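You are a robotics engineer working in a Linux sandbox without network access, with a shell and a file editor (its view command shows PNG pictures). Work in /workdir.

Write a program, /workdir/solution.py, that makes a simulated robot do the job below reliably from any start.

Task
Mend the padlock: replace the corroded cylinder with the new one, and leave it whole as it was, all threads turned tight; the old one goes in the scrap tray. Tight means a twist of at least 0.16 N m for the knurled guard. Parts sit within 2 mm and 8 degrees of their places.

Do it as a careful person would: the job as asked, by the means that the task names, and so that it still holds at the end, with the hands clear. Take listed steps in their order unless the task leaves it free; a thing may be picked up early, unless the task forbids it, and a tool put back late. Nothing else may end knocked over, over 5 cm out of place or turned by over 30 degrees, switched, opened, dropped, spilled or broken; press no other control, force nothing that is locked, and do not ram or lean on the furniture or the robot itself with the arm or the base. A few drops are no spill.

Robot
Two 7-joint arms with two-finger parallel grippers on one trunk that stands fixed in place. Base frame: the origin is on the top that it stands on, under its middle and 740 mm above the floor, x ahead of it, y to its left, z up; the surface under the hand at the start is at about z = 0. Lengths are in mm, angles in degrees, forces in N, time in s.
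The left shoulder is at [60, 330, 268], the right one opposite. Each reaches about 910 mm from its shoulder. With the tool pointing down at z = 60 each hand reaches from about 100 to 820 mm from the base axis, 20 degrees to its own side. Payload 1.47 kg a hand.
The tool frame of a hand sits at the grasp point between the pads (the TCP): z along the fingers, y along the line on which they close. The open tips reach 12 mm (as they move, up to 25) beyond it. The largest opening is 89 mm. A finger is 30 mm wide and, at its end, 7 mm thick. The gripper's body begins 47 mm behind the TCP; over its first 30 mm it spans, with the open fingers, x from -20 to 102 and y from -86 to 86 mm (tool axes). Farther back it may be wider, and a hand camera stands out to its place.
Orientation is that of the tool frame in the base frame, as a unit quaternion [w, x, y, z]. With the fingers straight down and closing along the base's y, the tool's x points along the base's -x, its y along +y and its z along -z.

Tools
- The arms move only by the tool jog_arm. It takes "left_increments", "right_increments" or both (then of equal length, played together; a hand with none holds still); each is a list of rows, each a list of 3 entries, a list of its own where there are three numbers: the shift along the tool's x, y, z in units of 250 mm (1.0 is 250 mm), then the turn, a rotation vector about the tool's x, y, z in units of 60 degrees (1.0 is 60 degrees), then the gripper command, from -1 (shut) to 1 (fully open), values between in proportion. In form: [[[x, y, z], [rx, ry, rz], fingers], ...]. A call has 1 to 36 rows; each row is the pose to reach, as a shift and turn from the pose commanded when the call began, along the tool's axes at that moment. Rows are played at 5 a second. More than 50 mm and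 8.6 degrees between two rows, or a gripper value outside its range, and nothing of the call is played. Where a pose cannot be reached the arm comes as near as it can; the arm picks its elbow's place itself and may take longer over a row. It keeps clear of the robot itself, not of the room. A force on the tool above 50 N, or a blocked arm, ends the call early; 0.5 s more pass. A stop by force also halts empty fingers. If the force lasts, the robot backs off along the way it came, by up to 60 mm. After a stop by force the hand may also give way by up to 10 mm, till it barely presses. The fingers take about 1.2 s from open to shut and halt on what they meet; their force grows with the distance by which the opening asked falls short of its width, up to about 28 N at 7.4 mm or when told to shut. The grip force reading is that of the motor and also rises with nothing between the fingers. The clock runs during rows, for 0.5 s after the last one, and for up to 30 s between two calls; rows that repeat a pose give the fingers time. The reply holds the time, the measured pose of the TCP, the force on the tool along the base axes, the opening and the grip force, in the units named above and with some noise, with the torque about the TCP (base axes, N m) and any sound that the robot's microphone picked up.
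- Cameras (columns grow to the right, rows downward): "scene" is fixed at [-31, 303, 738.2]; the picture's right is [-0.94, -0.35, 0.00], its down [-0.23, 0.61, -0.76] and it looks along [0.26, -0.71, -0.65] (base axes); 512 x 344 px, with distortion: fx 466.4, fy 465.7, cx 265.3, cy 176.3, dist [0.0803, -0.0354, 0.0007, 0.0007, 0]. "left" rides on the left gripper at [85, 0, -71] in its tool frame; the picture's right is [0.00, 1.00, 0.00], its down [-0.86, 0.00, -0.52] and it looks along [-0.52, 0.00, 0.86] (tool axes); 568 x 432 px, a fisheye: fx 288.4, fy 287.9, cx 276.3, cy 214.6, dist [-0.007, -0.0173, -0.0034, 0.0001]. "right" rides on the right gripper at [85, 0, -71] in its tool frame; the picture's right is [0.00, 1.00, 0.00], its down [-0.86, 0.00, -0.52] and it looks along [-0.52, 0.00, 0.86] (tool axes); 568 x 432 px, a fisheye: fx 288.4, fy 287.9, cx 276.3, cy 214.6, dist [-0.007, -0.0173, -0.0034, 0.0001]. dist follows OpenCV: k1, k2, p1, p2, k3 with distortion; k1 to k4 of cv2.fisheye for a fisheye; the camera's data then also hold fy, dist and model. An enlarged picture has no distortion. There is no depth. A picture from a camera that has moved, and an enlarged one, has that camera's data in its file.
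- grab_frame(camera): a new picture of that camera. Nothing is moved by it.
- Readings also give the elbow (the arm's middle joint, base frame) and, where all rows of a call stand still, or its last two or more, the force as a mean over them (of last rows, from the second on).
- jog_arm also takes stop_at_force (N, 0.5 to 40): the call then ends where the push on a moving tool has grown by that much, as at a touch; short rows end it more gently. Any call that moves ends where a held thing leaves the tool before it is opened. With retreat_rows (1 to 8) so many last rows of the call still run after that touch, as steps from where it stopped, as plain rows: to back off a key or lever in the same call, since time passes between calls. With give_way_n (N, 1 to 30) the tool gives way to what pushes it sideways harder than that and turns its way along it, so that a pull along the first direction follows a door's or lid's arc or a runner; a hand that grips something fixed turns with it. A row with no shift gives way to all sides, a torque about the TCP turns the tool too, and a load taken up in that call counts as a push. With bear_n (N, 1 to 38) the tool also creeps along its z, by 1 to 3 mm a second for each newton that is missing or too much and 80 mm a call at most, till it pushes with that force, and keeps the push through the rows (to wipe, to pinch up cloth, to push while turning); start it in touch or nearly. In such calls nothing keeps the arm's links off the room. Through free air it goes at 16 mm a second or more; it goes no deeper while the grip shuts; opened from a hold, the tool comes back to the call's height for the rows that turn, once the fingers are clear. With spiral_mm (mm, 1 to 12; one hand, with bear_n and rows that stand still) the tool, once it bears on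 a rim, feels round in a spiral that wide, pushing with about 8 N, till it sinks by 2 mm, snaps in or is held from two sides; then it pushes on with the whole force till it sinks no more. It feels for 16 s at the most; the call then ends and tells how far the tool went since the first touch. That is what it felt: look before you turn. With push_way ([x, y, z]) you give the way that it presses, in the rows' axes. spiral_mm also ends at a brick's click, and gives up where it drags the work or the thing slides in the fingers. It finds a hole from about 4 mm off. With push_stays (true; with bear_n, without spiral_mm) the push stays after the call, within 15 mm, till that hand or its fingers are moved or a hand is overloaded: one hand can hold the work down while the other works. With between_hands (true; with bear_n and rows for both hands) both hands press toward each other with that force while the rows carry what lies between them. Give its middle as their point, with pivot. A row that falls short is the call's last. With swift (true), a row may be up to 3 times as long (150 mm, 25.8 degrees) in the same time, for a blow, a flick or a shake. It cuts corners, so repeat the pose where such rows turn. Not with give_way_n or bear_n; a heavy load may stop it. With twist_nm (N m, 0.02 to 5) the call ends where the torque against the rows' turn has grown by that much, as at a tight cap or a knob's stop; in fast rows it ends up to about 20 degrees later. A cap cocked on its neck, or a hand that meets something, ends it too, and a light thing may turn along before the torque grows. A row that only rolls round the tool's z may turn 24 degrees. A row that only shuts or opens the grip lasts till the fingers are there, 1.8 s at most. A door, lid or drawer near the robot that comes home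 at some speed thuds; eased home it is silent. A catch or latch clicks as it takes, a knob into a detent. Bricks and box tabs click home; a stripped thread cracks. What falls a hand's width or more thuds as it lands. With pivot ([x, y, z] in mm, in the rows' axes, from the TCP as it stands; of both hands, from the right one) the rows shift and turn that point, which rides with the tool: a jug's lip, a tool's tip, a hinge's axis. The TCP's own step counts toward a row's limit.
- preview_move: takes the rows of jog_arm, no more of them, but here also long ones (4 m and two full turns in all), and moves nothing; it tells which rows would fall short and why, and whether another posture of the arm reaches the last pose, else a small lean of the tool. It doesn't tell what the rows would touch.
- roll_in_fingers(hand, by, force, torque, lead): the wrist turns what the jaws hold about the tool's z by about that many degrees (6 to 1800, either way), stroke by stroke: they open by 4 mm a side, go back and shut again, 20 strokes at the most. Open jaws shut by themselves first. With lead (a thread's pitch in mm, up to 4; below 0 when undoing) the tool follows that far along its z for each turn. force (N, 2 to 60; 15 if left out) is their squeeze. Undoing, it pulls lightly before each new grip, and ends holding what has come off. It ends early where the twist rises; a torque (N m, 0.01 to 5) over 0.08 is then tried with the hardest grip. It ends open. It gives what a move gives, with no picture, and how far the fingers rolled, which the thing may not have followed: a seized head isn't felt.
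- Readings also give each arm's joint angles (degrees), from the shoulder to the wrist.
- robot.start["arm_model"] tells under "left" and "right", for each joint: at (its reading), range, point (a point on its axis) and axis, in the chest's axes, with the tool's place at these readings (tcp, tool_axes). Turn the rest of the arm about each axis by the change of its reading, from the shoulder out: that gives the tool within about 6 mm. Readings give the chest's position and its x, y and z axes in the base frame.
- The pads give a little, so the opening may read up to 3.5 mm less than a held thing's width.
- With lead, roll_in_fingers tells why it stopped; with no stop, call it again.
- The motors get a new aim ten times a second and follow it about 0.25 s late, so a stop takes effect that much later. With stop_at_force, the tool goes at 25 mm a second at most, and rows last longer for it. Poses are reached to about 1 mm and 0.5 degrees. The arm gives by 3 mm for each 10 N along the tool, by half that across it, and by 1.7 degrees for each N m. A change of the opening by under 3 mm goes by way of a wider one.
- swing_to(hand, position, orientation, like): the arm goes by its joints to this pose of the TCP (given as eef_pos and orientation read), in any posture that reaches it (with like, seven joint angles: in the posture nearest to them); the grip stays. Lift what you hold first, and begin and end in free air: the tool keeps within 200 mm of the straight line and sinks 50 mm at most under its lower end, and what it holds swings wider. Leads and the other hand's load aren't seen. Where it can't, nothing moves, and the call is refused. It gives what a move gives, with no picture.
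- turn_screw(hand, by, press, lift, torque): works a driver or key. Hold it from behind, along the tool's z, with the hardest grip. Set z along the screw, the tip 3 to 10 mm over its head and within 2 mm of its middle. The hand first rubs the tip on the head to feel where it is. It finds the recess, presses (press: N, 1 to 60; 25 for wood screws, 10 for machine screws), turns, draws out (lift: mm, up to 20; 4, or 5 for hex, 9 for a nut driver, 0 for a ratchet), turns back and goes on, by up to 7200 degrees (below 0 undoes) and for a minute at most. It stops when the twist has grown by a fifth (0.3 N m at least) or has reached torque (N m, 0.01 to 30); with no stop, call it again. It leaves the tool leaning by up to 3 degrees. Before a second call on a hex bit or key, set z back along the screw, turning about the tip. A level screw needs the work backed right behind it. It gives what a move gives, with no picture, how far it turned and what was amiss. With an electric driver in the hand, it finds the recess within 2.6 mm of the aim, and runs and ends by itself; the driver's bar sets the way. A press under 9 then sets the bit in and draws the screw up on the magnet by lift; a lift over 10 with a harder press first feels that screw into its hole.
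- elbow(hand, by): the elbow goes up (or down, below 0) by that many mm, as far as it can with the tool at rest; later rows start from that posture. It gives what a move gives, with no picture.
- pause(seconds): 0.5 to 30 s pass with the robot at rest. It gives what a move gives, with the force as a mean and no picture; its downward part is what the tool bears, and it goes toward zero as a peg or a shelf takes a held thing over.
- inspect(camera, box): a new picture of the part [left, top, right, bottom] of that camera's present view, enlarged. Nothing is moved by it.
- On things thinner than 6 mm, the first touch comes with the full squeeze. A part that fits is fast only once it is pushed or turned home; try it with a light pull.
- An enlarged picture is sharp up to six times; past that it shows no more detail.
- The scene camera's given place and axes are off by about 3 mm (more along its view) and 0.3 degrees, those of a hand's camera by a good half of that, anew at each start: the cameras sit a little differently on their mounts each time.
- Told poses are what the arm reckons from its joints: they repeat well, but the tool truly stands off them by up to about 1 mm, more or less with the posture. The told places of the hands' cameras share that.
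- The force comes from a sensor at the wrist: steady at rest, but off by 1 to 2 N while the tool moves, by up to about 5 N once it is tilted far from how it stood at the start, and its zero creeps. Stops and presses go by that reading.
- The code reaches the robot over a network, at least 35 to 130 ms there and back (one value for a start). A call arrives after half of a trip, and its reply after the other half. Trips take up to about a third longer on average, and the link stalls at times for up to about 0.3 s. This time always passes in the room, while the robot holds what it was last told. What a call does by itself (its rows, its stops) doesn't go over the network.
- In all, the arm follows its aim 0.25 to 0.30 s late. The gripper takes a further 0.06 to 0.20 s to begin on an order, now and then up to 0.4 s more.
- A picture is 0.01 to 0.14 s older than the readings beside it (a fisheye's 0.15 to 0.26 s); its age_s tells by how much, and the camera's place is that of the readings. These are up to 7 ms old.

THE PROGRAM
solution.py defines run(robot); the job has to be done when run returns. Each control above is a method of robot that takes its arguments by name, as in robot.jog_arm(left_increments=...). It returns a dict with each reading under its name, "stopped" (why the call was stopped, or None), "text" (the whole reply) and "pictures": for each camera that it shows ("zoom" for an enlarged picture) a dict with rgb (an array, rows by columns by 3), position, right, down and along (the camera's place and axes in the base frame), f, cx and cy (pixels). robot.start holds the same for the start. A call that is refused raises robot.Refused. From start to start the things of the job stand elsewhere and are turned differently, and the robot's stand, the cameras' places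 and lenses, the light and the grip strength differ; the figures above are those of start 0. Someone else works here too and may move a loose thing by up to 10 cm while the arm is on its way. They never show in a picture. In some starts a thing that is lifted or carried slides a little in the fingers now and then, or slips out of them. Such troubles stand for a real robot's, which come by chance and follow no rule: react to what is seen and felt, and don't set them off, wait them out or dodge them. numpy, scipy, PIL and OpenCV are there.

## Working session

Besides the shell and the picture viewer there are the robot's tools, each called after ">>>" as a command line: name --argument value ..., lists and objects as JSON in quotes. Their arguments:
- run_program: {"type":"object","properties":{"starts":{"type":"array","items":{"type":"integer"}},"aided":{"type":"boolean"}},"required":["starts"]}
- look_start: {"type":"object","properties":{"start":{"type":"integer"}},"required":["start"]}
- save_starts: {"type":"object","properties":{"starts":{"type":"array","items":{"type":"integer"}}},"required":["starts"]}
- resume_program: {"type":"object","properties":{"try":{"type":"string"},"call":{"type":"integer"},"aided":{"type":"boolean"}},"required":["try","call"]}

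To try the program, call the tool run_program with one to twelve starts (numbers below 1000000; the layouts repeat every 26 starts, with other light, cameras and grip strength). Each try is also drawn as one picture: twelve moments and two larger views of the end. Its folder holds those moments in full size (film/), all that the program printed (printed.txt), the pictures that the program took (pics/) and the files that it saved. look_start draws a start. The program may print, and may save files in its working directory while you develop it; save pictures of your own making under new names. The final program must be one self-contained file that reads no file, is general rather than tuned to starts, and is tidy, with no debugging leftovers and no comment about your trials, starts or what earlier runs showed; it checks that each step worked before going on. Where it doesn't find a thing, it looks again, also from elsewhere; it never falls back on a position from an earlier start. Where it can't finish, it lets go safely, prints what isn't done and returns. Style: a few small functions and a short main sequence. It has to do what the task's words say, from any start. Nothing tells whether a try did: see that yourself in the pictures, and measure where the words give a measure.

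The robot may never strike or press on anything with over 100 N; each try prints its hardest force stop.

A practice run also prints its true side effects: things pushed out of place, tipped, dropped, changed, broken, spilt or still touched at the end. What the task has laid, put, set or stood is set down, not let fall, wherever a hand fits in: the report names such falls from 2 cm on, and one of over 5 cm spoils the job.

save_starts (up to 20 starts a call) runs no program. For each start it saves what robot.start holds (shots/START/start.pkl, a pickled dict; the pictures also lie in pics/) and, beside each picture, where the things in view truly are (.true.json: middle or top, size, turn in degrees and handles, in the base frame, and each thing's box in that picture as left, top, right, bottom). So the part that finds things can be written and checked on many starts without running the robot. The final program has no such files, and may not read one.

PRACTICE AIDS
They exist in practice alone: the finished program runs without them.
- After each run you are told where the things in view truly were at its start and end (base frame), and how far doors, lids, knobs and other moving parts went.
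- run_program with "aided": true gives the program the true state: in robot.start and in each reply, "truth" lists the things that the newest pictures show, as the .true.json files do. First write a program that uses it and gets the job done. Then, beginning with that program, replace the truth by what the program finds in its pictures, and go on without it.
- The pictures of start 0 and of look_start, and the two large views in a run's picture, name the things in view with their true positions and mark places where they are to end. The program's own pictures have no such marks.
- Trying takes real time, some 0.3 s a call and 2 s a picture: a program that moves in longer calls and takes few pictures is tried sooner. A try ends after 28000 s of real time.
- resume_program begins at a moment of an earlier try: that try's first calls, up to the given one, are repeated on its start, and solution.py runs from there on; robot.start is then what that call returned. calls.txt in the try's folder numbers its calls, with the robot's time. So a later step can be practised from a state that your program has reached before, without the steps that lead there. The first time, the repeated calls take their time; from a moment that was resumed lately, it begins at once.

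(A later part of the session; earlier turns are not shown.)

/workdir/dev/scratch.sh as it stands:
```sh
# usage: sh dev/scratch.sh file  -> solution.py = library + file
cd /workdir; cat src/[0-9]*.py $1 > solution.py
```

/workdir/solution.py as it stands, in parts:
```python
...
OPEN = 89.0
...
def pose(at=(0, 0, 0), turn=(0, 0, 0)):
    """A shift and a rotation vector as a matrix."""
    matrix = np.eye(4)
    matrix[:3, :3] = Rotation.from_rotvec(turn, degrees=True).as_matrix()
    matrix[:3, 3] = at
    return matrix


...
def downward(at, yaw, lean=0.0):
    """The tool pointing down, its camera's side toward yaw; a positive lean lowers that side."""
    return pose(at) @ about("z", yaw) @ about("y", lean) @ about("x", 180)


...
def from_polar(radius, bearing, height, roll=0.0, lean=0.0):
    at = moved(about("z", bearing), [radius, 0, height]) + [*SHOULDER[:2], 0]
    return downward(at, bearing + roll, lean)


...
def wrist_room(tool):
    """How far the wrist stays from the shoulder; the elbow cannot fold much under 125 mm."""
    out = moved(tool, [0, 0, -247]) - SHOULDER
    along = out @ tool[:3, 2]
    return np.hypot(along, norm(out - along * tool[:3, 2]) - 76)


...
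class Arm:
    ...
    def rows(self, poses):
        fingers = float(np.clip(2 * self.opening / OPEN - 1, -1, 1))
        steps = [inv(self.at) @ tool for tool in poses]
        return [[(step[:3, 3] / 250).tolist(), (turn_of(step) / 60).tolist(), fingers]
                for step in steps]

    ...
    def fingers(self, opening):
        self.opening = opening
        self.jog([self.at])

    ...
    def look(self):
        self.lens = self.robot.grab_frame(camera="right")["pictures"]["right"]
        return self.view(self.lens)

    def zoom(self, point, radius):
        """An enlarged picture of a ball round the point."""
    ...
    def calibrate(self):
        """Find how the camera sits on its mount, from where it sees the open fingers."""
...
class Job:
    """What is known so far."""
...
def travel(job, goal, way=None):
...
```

>>> run_program --starts '[6,8,11,3]'

```text
start 6: the program ran to its end; ended at 277 s after 192 calls; force stops 0; side effects: none; picture: runs/014_start6/film.png
truly, at the start (base frame, mm): new cylinder middle [189.0, -211.0, 17.0], turned 160.0 degrees; knurled guard middle [198.0, -360.0, 112.0], turned -90.0 degrees; weather cover middle [198.0, -360.0, 109.0], turned -90.0 degrees; corroded cylinder middle [198.0, -360.0, 103.0], turned -90.0 degrees; scrap top [101.0, -519.0, 4.0], turned -112.0 degrees; leaflet middle [446.0, -261.0, 133.0], turned -84.0 degrees; leaflet middle [447.0, 200.0, 133.0], turned -90.0 degrees; knurled nut middle [253.0, 5.0, 5.0], turned -90.0 degrees; steel collar middle [248.0, 85.0, 4.0], turned -90.0 degrees; number dial middle [158.0, 20.0, 4.0], turned 10.0 degrees; number dial middle [158.0, 95.0, 4.0], turned 175.0 degrees; number dial middle [83.0, 10.0, 4.0], turned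 80.0 degrees; padlock body middle [198.0, -360.0, 58.0], turned -90.0 degrees
truly, at the end (base frame, mm): new cylinder middle [181.0, -210.0, 17.0], turned 153.0 degrees; knurled guard middle [228.0, -131.0, 12.0], turned -49.0 degrees; weather cover middle [282.0, -492.0, 17.0], turned -126.0 degrees; corroded cylinder middle [100.0, -519.0, 21.0], turned 147.0 degrees; scrap top [101.0, -519.0, 4.0], turned -112.0 degrees; padlock body middle [198.0, -360.0, 58.0], turned -90.0 degrees; leaflet middle [446.0, -261.0, 133.0], turned -84.0 degrees; knurled nut middle [253.0, 5.0, 5.0], turned -90.0 degrees; number dial middle [158.0, 20.0, 4.0], turned 10.0 degrees; number dial middle [83.0, 10.0, 4.0], turned 80.0 degrees; steel collar middle [248.0, 85.0, 4.0], turned -90.0 degrees; scrap tray middle [101.0, -519.0, 15.0], turned -112.0 degrees; number dial middle [158.0, 95.0, 4.0], turned 175.0 degrees; leaflet middle [447.0, 200.0, 133.0], turned -90.0 degrees; number dial middle [83.0, 85.0, 4.0], turned -40.0 degrees; dial lock body middle [248.0, 377.0, 58.0], turned -90.0 degrees
nge [0.02 0.   0.07][-0.1 -0.   0.1] 0.78 33.5
205 stop: stopped in row 7 (right hand): the force on the tool changed by as much as was asked; the commanded pose now l
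205 set down knurled guard [ 228.26 -131.94   11.66][ -0.2  -0.  -40.2] True
210 travelled [ 188.4 -177.9  330.3][ 0.4 -0.2 49.9] 1.16 12
213 travelled [ 260.3 -329.4  330.7][-0.3  0.   0. ] 0.97 10
216 travelled [ 188.5 -482.9  329.5][ -0.    0.  -50.1] 0.59 10
218 travelled [  97.4 -526.8  279.6][  0.2   0.2 -79. ] 0.84 8
218 see scrap tray [ 101.66 -519.16   15.66][ 0.   0.  68.3] 0.87
224 travelled [ 199.  -360.6  178.3][-0.2 -0.1 -0. ] 1.34 17
224 see corroded cylinder [ 198.39 -359.81  103.46][  0.    0.  -89.5] 0.61
232 grasp corroded cylinder [ 199.2 -360.   134.6][-0.2 -0.1  0.5] 20.1 19.96 [-0.69 -0.11  0.01]
235 hold corroded cylinder [-1.42 -0.4  38.72][ 0.8 -0.6 88.9] change [-0.34 -0.54 -7.58][0.3 0.7 1.4] 0.77 20.1
235 option 2.3 [ 100.98 -520.55   60.37][  -0.3    1.1 -123.7] [194.91 -77.86  60.37 -45.84   0.17] 128.7 True
242 travelled [ 100.7 -520.8  120.4][   0.1    1.3 -123.5] 0.38 22
242 see scrap tray [ 102.48 -519.81   15.49][-0.   0.  68.1] 0.79
242 hold corroded cylinder [-1.23 -1.25 37.96][ 0.3  0.5 88.5] change [-0.86  0.21  0.74][ 0.3 -1.   0.4] 0.7 20.1
246 stop: stopped in row 7 (right hand): the force on the tool changed by as much as was asked; the commanded pose now l
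246 set down corroded cylinder [ 101.25 -519.77   21.85][  0.1   0.1 147.3] True
252 travelled [ 189.1 -484.   329.7][ -0.1   0.1 -50. ] 1.01 20
255 travelled [ 259.5 -329.5  330.5][ 0.3 -0.   0.1] 0.87 10
258 travelled [ 188.2 -176.6  329.3][-0.5 -0.1 49.9] 0.81 10
260 travelled [ 210.  -198.2  279.9][ 0.2  0.1 41.6] 0.34 5
260 see new cylinder [ 189.06 -212.22   16.61][  0.1   0.  159.7] 0.92
261 option 12.5 [ 191.28 -206.14   42.64][-9.1 13.1 69.3] [180.49  43.33  42.64  26.42  15.  ] 168.74 True
265 travelled [ 191.4 -206.3   92.8][-8.9 13.3 69. ] 0.25 13
265 see new cylinder [ 188.85 -212.88   16.99][  0.   -0.1 159. ] 0.9
272 grasp new cylinder [ 191.7 -206.4   43.4][-8.9 13.4 68.5] 20.1 19.98 [-0.23  0.49  0.38]
273 hold new cylinder [-0.21  0.37 27.73][-12.3  12.3 -90.2] change [-0.35  0.39 -0.29][-0.5 -0.3  0.8] 0.78 20.1
273 option -13.31 [ 370.6  -556.42   43.64][-13.4  11.6  96.6] [384.37 -36.09  43.64 133.37  15.67] 266.61 True
277 stop: stopped in row 7 (right hand): the held thing left the tool; the commanded pose is now the measured one
277 Not done: the new cylinder slipped out

start 8: the program ran to its end; ended at 339 s after 263 calls; force stops 0; side effects: none; picture: runs/014_start8/film.png
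truly, at the start (base frame, mm): new cylinder middle [250.0, -301.0, 17.0], turned -63.0 degrees; knurled guard middle [198.0, -310.0, 112.0], turned -90.0 degrees; weather cover middle [198.0, -310.0, 109.0], turned -90.0 degrees; corroded cylinder middle [198.0, -310.0, 103.0], turned -90.0 degrees; scrap top [184.0, -505.0, 4.0], turned -94.0 degrees; leaflet middle [407.0, -208.0, 133.0], turned -82.0 degrees; knurled nut middle [253.0, 55.0, 5.0], turned -90.0 degrees; padlock body middle [198.0, -310.0, 58.0], turned -90.0 degrees; scrap tray middle [184.0, -505.0, 15.0], turned -94.0 degrees; steel collar middle [248.0, 135.0, 4.0], turned -90.0 degrees; number dial middle [158.0, 70.0, 4.0], turned 10.0 degrees
truly, at the end (base frame, mm): new cylinder middle [198.0, -310.0, 103.0], turned -90.0 degrees; knurled guard middle [96.0, -110.0, 12.0], turned -8.0 degrees; weather cover middle [210.0, -167.0, 17.0], turned -42.0 degrees; corroded cylinder middle [184.0, -504.0, 21.0], turned -99.0 degrees; scrap top [184.0, -505.0, 4.0], turned -94.0 degrees; number dial middle [83.0, 60.0, 4.0], turned 80.0 degrees; number dial middle [158.0, 70.0, 4.0], turned 10.0 degrees; padlock body middle [198.0, -310.0, 58.0], turned -90.0 degrees; knurled nut middle [253.0, 55.0, 5.0], turned -90.0 degrees; number dial middle [83.0, 135.0, 4.0], turned -40.0 degrees; number dial middle [158.0, 145.0, 4.0], turned 175.0 degrees; steel collar middle [248.0, 135.0, 4.0], turned -90.0 degrees; leaflet middle [407.0, -208.0, 133.0], turned -82.0 degrees; leaflet middle [447.0, 250.0, 133.0], turned -90.0 degrees; scrap tray middle [184.0, -505.0, 15.0], turned -94.0 degrees
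e force on the tool changed by as much as was asked; the commanded pose now l
271 set down new cylinder [ 318.57 -509.78   16.96][  -0.2    0.  -125. ] True
277 travelled [ 188.4 -484.   330.4][  0.    0.2 -50.1] 0.9 14
280 travelled [ 259.6 -330.4  330.7][ 0.2 -0.2  0.1] 0.9 10
282 travelled [ 188.9 -176.5  329.4][-0.1 -0.  49.8] 0.75 10
286 travelled [ 224.3 -445.2  279.8][  0.1   0.3 -35.2] 0.92 16
286 see new cylinder [ 318.07 -510.77   16.43][   0.    -0.1 -124.6] 0.88
288 option 0.0 [ 318.04 -510.74   47.92][ -0.   -0.1 -34.6] [315.04 -35.01  47.92   0.45  -0.07] 240.23 True
291 travelled [ 318.2 -512.    98.1][ -0.1  -0.2 -34.7] 1.28 12
291 see new cylinder [ 317.83 -510.74   16.74][   0.1   -0.  -125.1] 0.93
295 grasp new cylinder [ 317.8 -510.9   48.1][ -0.   -0.1 -35. ] 20.1 19.99 [ 0.14  0.3  -0.28]
296 hold new cylinder [-0.13 -0.6  30.76][ 0.   0.1 89.7] change [-0.58  0.    0.59][ 0.1 -0.1  0.4] 0.86 20.1
300 travelled [ 197.2 -310.3  195.8][ 0.1  0.3 -0.5] 0.93 16
300 hold new cylinder [ 0.29  0.19 31.08][ 0.1  0.3 89.6] change [ 0.79  0.41 -0.32][ 0.2 -0.1  0.1] 0.75 20.1
300 body [ 197.08 -310.22   99.4 ][  0.1   0.  -90.3] 0.76
301 hold new cylinder [ 0.45  0.38 30.63][ 0.4  0.2 90. ] change [0.19 0.16 0.45][ 0.1  0.2 -0.4] 0.78 20.1
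307 stop: stopped in row 14 (right hand): the force on the tool changed by as much as was asked; the commanded pose now 
307 mount new cylinder [ 0.19 -0.02  0.86] [-0.2  0.2 -0.1]
310 travelled [ 197.2 -309.9  178.5][-0.1  0.  -0.2] 0.52 4
310 see new cylinder [ 196.78 -309.89  102.84][  0.1   0.2 -90.8] 0.64
314 travelled [ 188.5 -176.6  330.8][ 0.1  0.1 50.2] 0.82 15
316 travelled [ 259.5 -331.1  330.4][ 0.2 -0.2 -0.3] 1.27 10
319 travelled [ 188.7 -483.   330.4][  0.1   0.1 -49.8] 0.47 10
325 travelled [  94.6 -131.8  279.3][-0.2  0.2 80. ] 1.39 22
325 see knurled guard [ 101.19 -114.42   11.91][ 0.1 -0.   2.5] 0.64
327 option 0.0 [ 101.19 -114.45   30.81][ 0.1 -0.1 92.5] [219.45  79.18  30.81  13.27  -0.11] 143.31 True
330 travelled [ 100.4 -113.9   81.5][ 0.3  0.1 92.4] 1.19 10
330 see knurled guard [ 102.61 -112.85   13.43][ 0.1 -0.   1.2] 0.81
337 grasp knurled guard [ 101.9 -113.1   31.8][ 0.1  0.1 92.4] 33.4 33.57 [-0.09  0.43  0.01]
338 hold knurled guard [11.51 -0.01 26.54][ 8.8  8.9 89. ] change [-0.03 11.28 -8.2 ][11.2  0.1  0.7] 0.37 28.1
339 stop: stopped in row 1 (right hand): the held thing left the tool; the commanded pose is now the measured one
339 Not done: the knurled guard slipped out

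start 11: the program ran to its end; ended at 301 s after 209 calls; force stops 0; side effects: none; picture: runs/014_start11/film.png
truly, at the start (base frame, mm): new cylinder middle [108.0, -243.0, 17.0], turned 16.0 degrees; knurled guard middle [198.0, -260.0, 112.0], turned -90.0 degrees; weather cover middle [198.0, -260.0, 109.0], turned -90.0 degrees; corroded cylinder middle [198.0, -260.0, 103.0], turned -90.0 degrees; scrap top [254.0, -433.0, 4.0], turned -114.0 degrees; leaflet middle [468.0, -286.0, 133.0], turned -78.0 degrees; scrap tray middle [254.0, -433.0, 15.0], turned -114.0 degrees; knurled nut middle [253.0, 105.0, 5.0], turned -90.0 degrees; padlock body middle [198.0, -260.0, 58.0], turned -90.0 degrees; steel collar middle [248.0, 185.0, 4.0], turned -90.0 degrees; leaflet middle [447.0, 300.0, 133.0], turned -90.0 degrees; number dial middle [158.0, 120.0, 4.0], turned 10.0 degrees
truly, at the end (base frame, mm): new cylinder middle [108.0, -243.0, 17.0], turned 16.0 degrees; knurled guard middle [65.0, -115.0, 12.0], turned 75.0 degrees; weather cover middle [191.0, -114.0, 17.0], turned -32.0 degrees; corroded cylinder middle [255.0, -433.0, 21.0], turned -118.0 degrees; scrap top [254.0, -433.0, 4.0], turned -114.0 degrees; padlock body middle [198.0, -260.0, 58.0], turned -90.0 degrees; leaflet middle [468.0, -286.0, 133.0], turned -78.0 degrees; leaflet middle [447.0, 300.0, 133.0], turned -90.0 degrees; number dial middle [158.0, 120.0, 4.0], turned 10.0 degrees; number dial middle [83.0, 110.0, 4.0], turned 80.0 degrees; knurled nut middle [253.0, 105.0, 5.0], turned -90.0 degrees; scrap tray middle [254.0, -433.0, 15.0], turned -114.0 degrees; steel collar middle [248.0, 185.0, 4.0], turned -90.0 degrees; number dial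 middle [83.0, 185.0, 4.0], turned -40.0 degrees; number dial middle [158.0, 195.0, 4.0], turned 175.0 degrees
option -20.54 [  65.16 -115.78   29.86][-1.   0.5 87.8] [214.28  88.62  29.86  -0.81   0.94] 142.72 True
245 travelled [  64.4 -116.6   55.3][-1.4  0.4 88.1] 1.2 14
245 hold knurled guard [ 2.74  1.52 18.35][ 1.2  0.1 89.1] change [ 0.88  0.62 -0.03][-0.1  0.4  0.2] 0.81 33.6
248 stop: stopped in row 6 (right hand): the force on the tool changed by as much as was asked; the commanded pose now l
248 set down knurled guard [  66.45 -113.79   12.33][ 0.   0.1 -1.7] True
254 travelled [ 188.2 -175.2  331. ][-0.2  0.1 49.9] 1.91 16
258 travelled [ 260.6 -329.1  330.4][ 0.2 -0.   0.2] 1.15 10
260 travelled [ 188.6 -483.3  330.6][  0.   -0.2 -50.1] 0.61 10
263 travelled [ 236.5 -424.8  279.2][ -0.3   0.  -28.4] 0.96 7
263 see scrap tray [ 253.66 -433.4    15.6 ][ 0.   0.  65.6] 0.87
268 travelled [ 196.8 -260.   179.7][0.2 0.  0. ] 0.87 12
268 see corroded cylinder [ 198.88 -260.44  103.74][  0.1  -0.1 -89.4] 0.6
272 grasp corroded cylinder [ 199.2 -260.6  135.4][ 0.2 -0.1 -0. ] 19.8 19.96 [ 0.04 -0.35  0.32]
277 hold corroded cylinder [-1.44  0.49 33.34][ 0.9  1.  89.8] change [ 0.5  -1.05 -1.68][1.4 0.1 0.2] 0.77 19.8
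277 option 0.0 [ 255.78 -434.04   54.9 ][  0.4   1.2 -28.3] [221.71 -27.99  54.9   -0.32   1.25] 155.23 True
280 travelled [ 255.8 -434.2  115.4][  0.5   1.  -28.4] 0.53 12
280 see scrap tray [ 252.49 -432.44   14.64][-0.  -0.1 65.6] 0.74
280 hold corroded cylinder [-2.1   0.44 33.68][ 1.3  0.8 89.8] change [-0.05 -0.67 -0.33][0.1 0.4 0. ] 0.82 19.8
284 stop: stopped in row 7 (right hand): the force on the tool changed by as much as was asked; the commanded pose now l
284 set down corroded cylinder [ 253.76 -433.3    21.18][  -0.   -0. -118.] True
290 travelled [ 190.6 -483.8  330.6][  0.1   0.2 -50.1] 2.21 13
292 travelled [ 259.7 -330.   329.3][-0.3  0.1 -0.2] 0.76 10
295 travelled [ 187.8 -177.4  330.8][ 0.2 -0.  50.4] 1.26 10
298 travelled [ 157.4 -154.4  279.5][ 0.1  0.1 60.8] 0.95 5
298 see new cylinder [ 108.28 -242.78   16.5 ][-0.1 -0.  16. ] 0.92
299 option 32.18 [ 101.95 -232.     40.14][-15.4 -27.3 -57.6] [ 106.6    66.82   40.14 -125.86  -30.  ] 138.9 False
299 option 35.87 [ 106.52 -236.55   42.64][-13.9  10.5 105.3] [104.38  63.54  42.64  42.43  15.  ] 89.12 False
299 option 35.98 [  99.36 -234.02   40.15][-35.4  14.3 132.1] [103.74  67.7   40.15  68.27  30.  ] 121.37 False
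299 option 38.15 [  99.36 -234.02   40.15][-11.5 -28.5 -43. ] [ 103.74   67.7    40.15 -111.73  -30.  ] 121.37 False
299 Not done: no pose that the arm can reach

start 3: the program ran to its end; ended at 281 s after 197 calls; force stops 0; side effects: none; picture: runs/014_start3/film.png
truly, at the start (base frame, mm): new cylinder middle [268.0, -243.0, 17.0], turned 19.0 degrees; knurled guard middle [198.0, -360.0, 112.0], turned -90.0 degrees; weather cover middle [198.0, -360.0, 109.0], turned -90.0 degrees; corroded cylinder middle [198.0, -360.0, 103.0], turned -90.0 degrees; scrap top [184.0, -529.0, 4.0], turned -100.0 degrees; scrap tray middle [184.0, -529.0, 15.0], turned -100.0 degrees; leaflet middle [447.0, 200.0, 133.0], turned -90.0 degrees; knurled nut middle [253.0, 5.0, 5.0], turned -90.0 degrees; steel collar middle [248.0, 85.0, 4.0], turned -90.0 degrees
truly, at the end (base frame, mm): new cylinder middle [230.0, -259.0, 10.0], turned -68.0 degrees; knurled guard middle [29.0, -547.0, 12.0], turned 162.0 degrees; weather cover middle [193.0, -150.0, 17.0], turned -36.0 degrees; corroded cylinder middle [185.0, -531.0, 21.0], turned 167.0 degrees; scrap top [184.0, -529.0, 4.0], turned -100.0 degrees; padlock body middle [198.0, -360.0, 58.0], turned -90.0 degrees; leaflet middle [471.0, -355.0, 133.0], turned -93.0 degrees; knurled nut middle [253.0, 5.0, 5.0], turned -90.0 degrees; scrap tray middle [184.0, -529.0, 15.0], turned -100.0 degrees; number dial middle [158.0, 20.0, 4.0], turned 10.0 degrees; leaflet middle [447.0, 200.0, 133.0], turned -90.0 degrees; number dial middle [83.0, 10.0, 4.0], turned 80.0 degrees; steel collar middle [248.0, 85.0, 4.0], turned -90.0 degrees; number dial middle [158.0, 95.0, 4.0], turned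 175.0 degrees; number dial middle [83.0, 85.0, 4.0], turned -40.0 degrees; dial lock body middle [248.0, 377.0, 58.0], turned -90.0 degrees
  31.6 -544.2   54.3][  1.2   0.9 -97.9] 1.32 26
204 hold knurled guard [ 0.32  0.42 17.27][-0.5 -0.7 89.3] change [ 0.08 -1.1   0.47][-1.8  0.1  0.3] 0.76 33.6
207 stop: stopped in row 6 (right hand): the force on the tool changed by as much as was asked; the commanded pose now l
207 set down knurled guard [  28.92 -545.9    12.24][ -0.2   0.  171.9] True
214 travelled [ 189.  -483.6  328.9][ -0.    0.5 -49.7] 1.25 17
216 travelled [ 260.3 -330.4  330.2][-0.  -0.3 -0.5] 0.54 10
219 travelled [ 188.4 -177.   330.9][ 0.1 -0.  50.2] 0.94 10
224 travelled [ 163.9 -501.5  279.4][  0.1   0.1 -59.1] 1.1 19
224 see scrap tray [ 183.9  -528.49   14.93][-0.   0.  79.5] 0.93
229 travelled [ 196.6 -360.3  177.9][0.1 0.1 0. ] 1.76 14
229 see corroded cylinder [ 197.95 -359.45  102.6 ][ -0.   -0.  -89.7] 0.65
236 grasp corroded cylinder [ 197.8 -359.8  134.2][-0.2 -0.2 -0.1] 19.9 19.96 [ 0.41 -0.13  0.14]
240 hold corroded cylinder [-0.33  0.09 31.27][ 0.5 -0.1 90.1] change [ 0.1  -0.35  0.32][ 0.5  0.1 -0.1] 0.79 19.9
240 option 0.0 [ 184.06 -529.01   52.2 ][  -0.     0.5 -102.9] [234.51 -58.06  52.2  -44.82   0.26] 163.47 True
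245 travelled [ 183.9 -530.2  113.3][  -0.3    0.3 -102.8] 1.63 19
245 see scrap tray [ 183.69 -527.24   14.83][-0.   0.  79.5] 0.82
245 hold corroded cylinder [-1.78  0.48 31.38][ 0.3 -0.5 90.3] change [ 0.4  -1.45 -0.1 ][-0.4  0.2 -0.2] 0.8 19.9
248 stop: stopped in row 7 (right hand): the force on the tool changed by as much as was asked; the commanded pose now l
248 set down corroded cylinder [ 184.55 -528.64   20.52][ -0.3  -0.1 166.9] True
255 travelled [ 190.4 -483.9  329.5][  0.1   0.5 -49.9] 2.03 17
258 travelled [ 259.6 -330.1  329.9][-0.2 -0.1 -0. ] 0.42 10
260 travelled [ 188.5 -177.5  330.1][ 0.2 -0.  50.1] 0.72 10
263 travelled [ 245.8 -255.6  279.5][ 0.   0.2 21.9] 0.64 8
263 see new cylinder [ 269.21 -243.89   16.71][-0.1  0.1 19.4] 0.73
264 option 2.1 [ 269.24 -243.85   48.2 ][  0.    0.1 109.4] [226.29  22.38  48.2   87.01   0.05] 153.09 True
270 travelled [ 269.6 -244.    98.6][  0.1   0.1 109.2] 0.56 21
270 see new cylinder [ 269.82 -242.38   17.14][-0.1 -0.1 19.5] 0.94
277 grasp new cylinder [ 269.3 -242.7   48.7][ -0.    0.1 109.6] 19.9 20.06 [ 0.3  -0.18 -0.08]
278 hold new cylinder [-0.02  1.01 31.34][ 0.1  0.1 89.4] change [ 1.04 -0.18  0.22][0.1 0.1 0.7] 0.72 19.9
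280 stop: stopped in row 9 (right hand): the held thing left the tool; the commanded pose is now the measured one
280 Not done: the new cylinder slipped out
```

```bash
cd /workdir && for s in 6 8 3; do ls runs/014_start$s/pics | tail -n 8 | tr '\n' ' '; tail -n 7 runs/014_start$s/calls.txt | tr '\n' ';'; echo; done; cat dev/mont.py; python3 dev/mont.py dev/a.png 3 568 $(for s in 6 8 3; do ls runs/014_start$s/pics/*zoom.png | tail -n 1; done) $(for s in 6 8 3; do ls runs/014_start$s/pics/*right.png | tail -n 1; done)
```

```text
210_zoom.json 210_zoom.png 220_zoom.json 220_zoom.png 223_right.json 223_right.png 224_scene.json 224_scene.png 186 272.3 s jog_arm;187 273.1 s jog_arm;188 273.1 s inspect;189 275.0 s preview_move;190 276.9 s jog_arm;191 277.0 s grab_frame;192 277.0 s grab_frame;
287_zoom.json 287_zoom.png 296_zoom.json 296_zoom.png 299_right.json 299_right.png 300_scene.json 300_scene.png 257 337.1 s jog_arm;258 337.9 s jog_arm;259 337.9 s inspect;260 338.2 s preview_move;261 338.9 s jog_arm;262 338.9 s grab_frame;263 339.0 s grab_frame;
217_zoom.json 217_zoom.png 226_zoom.json 226_zoom.png 229_right.json 229_right.png 230_scene.json 230_scene.png 191 277.2 s jog_arm;192 278.0 s jog_arm;193 278.0 s inspect;194 278.1 s preview_move;195 280.4 s jog_arm;196 280.4 s grab_frame;197 280.5 s grab_frame;
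import sys
from PIL import Image
out=sys.argv[1]; cols=int(sys.argv[2]); size=int(sys.argv[3])
ims=[Image.open(f).convert('RGB') for f in sys.argv[4:]]
ims=[im.resize((size,int(im.size[1]*size/im.size[0])),Image.LANCZOS) if im.size[0]!=size else im for im in ims]
h=max(im.size[1] for im in ims)
M=Image.new('RGB',(cols*size,h*((len(ims)+cols-1)//cols)))
for i,im in enumerate(ims): M.paste(im,((i%cols)*size,(i//cols)*h))
M.save(out)
```

View /workdir/dev/a.png

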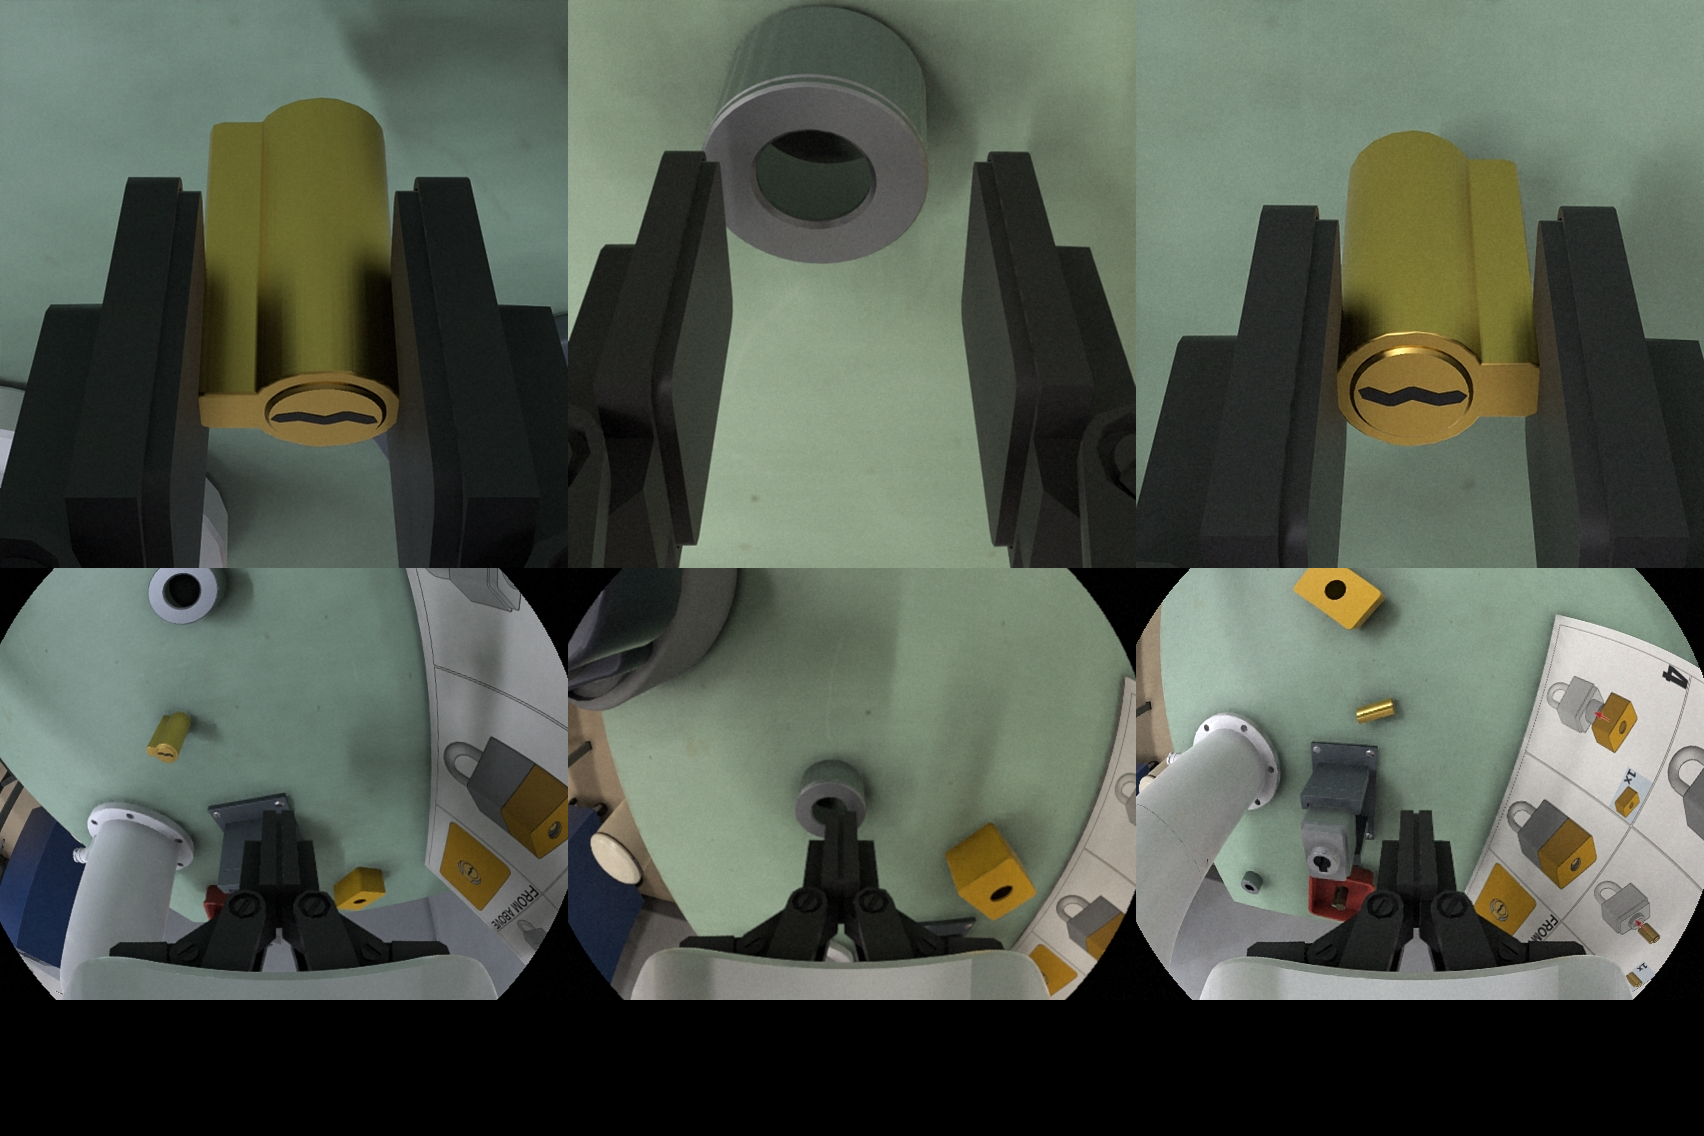

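```bash
cd /workdir
cat > dev/s1.py <<'EOF'


def run(robot):
    job = Job(robot)
    arm = job.arm
    arm.fingers(OPEN)
    arm.look()
    p = np.array([230, -259, 10.0])
    travel(job, from_polar(200, 22, 280))
    arm.calibrate()
    arm.zoom(p, 35)
    for yaw, z in ((20, 150), (112, 150), (-68, 170)):
        try:
            travel(job, downward(p + [10, 10, z], yaw))
            arm.zoom(p, 30)
        except Stuck as e:
            print(yaw, e)
    travel(job, from_polar(230, 60, 200))
    for r in (100, 120):
        for lean in (0, 15, 25, 35):
            out = []
            for roll in (-90, -60, -30, 0, 30, 60, 90):
                goal = from_polar(r + 25 * np.sin(np.radians(lean)), 62, 42, roll, lean)
                goal[:3, 3] = from_polar(r, 62, 17)[:3, 3] - 25 * goal[:3, 2]
                back = goal @ pose((0, 0, -90))
                txt = robot.preview_move(right_increments=arm.rows([from_polar(230, 62, 130, roll, lean), back, goal @ pose((0, 0, -40)), goal]))["text"]
                out.append(f"{roll}:{'ok' if 'fall short' not in txt else 'no'}({wrist_room(goal):.0f})")
                if r == 100 and roll in (0, 60) and 'fall short' in txt: print(txt[-330:])
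            print(r, lean, *out)
EOF
sh dev/scratch.sh dev/s1.py
```

```text
(no output)
```

>>> resume_program --try "014_start3" --call 195

```text
start 3: the program ran to its end; ended at 308 s after 75 calls; force stops 0; side effects: none; picture: runs/015_start3/film.png
truly, at the start (base frame, mm): new cylinder middle [268.0, -243.0, 17.0], turned 19.0 degrees; knurled guard middle [198.0, -360.0, 112.0], turned -90.0 degrees; weather cover middle [198.0, -360.0, 109.0], turned -90.0 degrees; corroded cylinder middle [198.0, -360.0, 103.0], turned -90.0 degrees; scrap top [184.0, -529.0, 4.0], turned -100.0 degrees; scrap tray middle [184.0, -529.0, 15.0], turned -100.0 degrees; leaflet middle [447.0, 200.0, 133.0], turned -90.0 degrees; knurled nut middle [253.0, 5.0, 5.0], turned -90.0 degrees; steel collar middle [248.0, 85.0, 4.0], turned -90.0 degrees
truly, at the end (base frame, mm): new cylinder middle [230.0, -259.0, 10.0], turned -68.0 degrees; knurled guard middle [29.0, -547.0, 12.0], turned 162.0 degrees; weather cover middle [193.0, -150.0, 17.0], turned -36.0 degrees; corroded cylinder middle [185.0, -531.0, 21.0], turned 167.0 degrees; scrap top [184.0, -529.0, 4.0], turned -100.0 degrees; number dial middle [158.0, 20.0, 4.0], turned 10.0 degrees; knurled nut middle [253.0, 5.0, 5.0], turned -90.0 degrees; number dial middle [83.0, 10.0, 4.0], turned 80.0 degrees; padlock body middle [198.0, -360.0, 58.0], turned -90.0 degrees; number dial middle [158.0, 95.0, 4.0], turned 175.0 degrees; steel collar middle [248.0, 85.0, 4.0], turned -90.0 degrees; number dial middle [83.0, 85.0, 4.0], turned -40.0 degrees; leaflet middle [447.0, 200.0, 133.0], turned -90.0 degrees; leaflet middle [471.0, -355.0, 133.0], turned -93.0 degrees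; scrap tray middle [184.0, -529.0, 15.0], turned -100.0 degrees; dial lock body middle [248.0, 377.0, 58.0], turned -90.0 degrees
286 travelled [ 245.  -255.4  280.3][ 0.  -0.  21.9] 0.62 15
286 camera [-2.12 -0.49  0.29] 0.97
289 travelled [ 240.  -248.6  160.1][ 0.1  0.1 20.1] 0.41 7
293 travelled [ 240.1 -249.1  160. ][ -0.1  -0.1 111.9] 0.14 16
300 travelled [ 240.1 -248.6  180.3][  0.2   0.2 -67.8] 0.51 28
305 travelled [ 175.1 -131.1  200.1][-0.   0.4 60.2] 0.32 21
right hand would fall short: row 2, 3, 4 (row 2: the arm would meet the robot's body; short by 30.0 mm and 0.0 degrees; no clear posture reaches the last pose from here; it does with the tool turned by [-13.0, 7.0, 0.0] degrees about the base axes)
right hand would fall short: row 2, 3, 4 (row 2: the arm would meet the robot's body; short by 37.0 mm and 0.0 degrees; no clear posture reaches the last pose from here)
100 0 -90:no(32) -60:no(32) -30:no(32) 0:no(32) 30:no(32) 60:no(32) 90:no(32)
right hand would fall short: row 3, 4 (row 3: the arm would meet the robot's body; short by 19.0 mm and 0.0 degrees; no clear posture reaches the last pose from here)
100 15 -90:no(52) -60:no(79) -30:no(96) 0:ok(102) 30:ok(96) 60:no(79) 90:no(52)
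right hand would fall short: row 4 (row 4: the arm would meet the robot's body; short by 31.0 mm and 0.0 degrees; no clear posture reaches the last pose from here)
100 25 -90:no(83) -60:no(118) -30:no(141) 0:ok(149) 30:ok(141) 60:no(118) 90:no(83)
right hand would fall short: row 4 (row 4: the arm would meet the robot's body; short by 16.0 mm and 0.0 degrees; no clear posture reaches the last pose from here; it does with the tool turned by [-13.0, 21.0, -17.0] degrees about the base axes)
100 35 -90:no(119) -60:no(160) -30:ok(185) 0:ok(194) 30:ok(185) 60:no(160) 90:no(119)
120 0 -90:no(49) -60:no(49) -30:no(49) 0:no(49) 30:no(49) 60:no(49) 90:no(49)
120 15 -90:no(67) -60:no(96) -30:ok(115) 0:ok(121) 30:ok(115) 60:ok(96) 90:no(67)
120 25 -90:no(95) -60:no(135) -30:ok(160) 0:ok(168) 30:ok(160) 60:ok(135) 90:no(95)
120 35 -90:no(130) -60:no(175) -30:ok(204) 0:ok(214) 30:ok(204) 60:ok(175) 90:no(130)
```

```bash
cd /workdir && ls runs/015_start3/pics/*zoom.png; python3 dev/mont.py dev/a.png 4 400 $(ls runs/015_start3/pics/*zoom.png | tail -n 4)
```

```text
runs/015_start3/pics/235_zoom.png
runs/015_start3/pics/236_zoom.png
runs/015_start3/pics/239_zoom.png
runs/015_start3/pics/242_zoom.png
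runs/015_start3/pics/246_zoom.png
```

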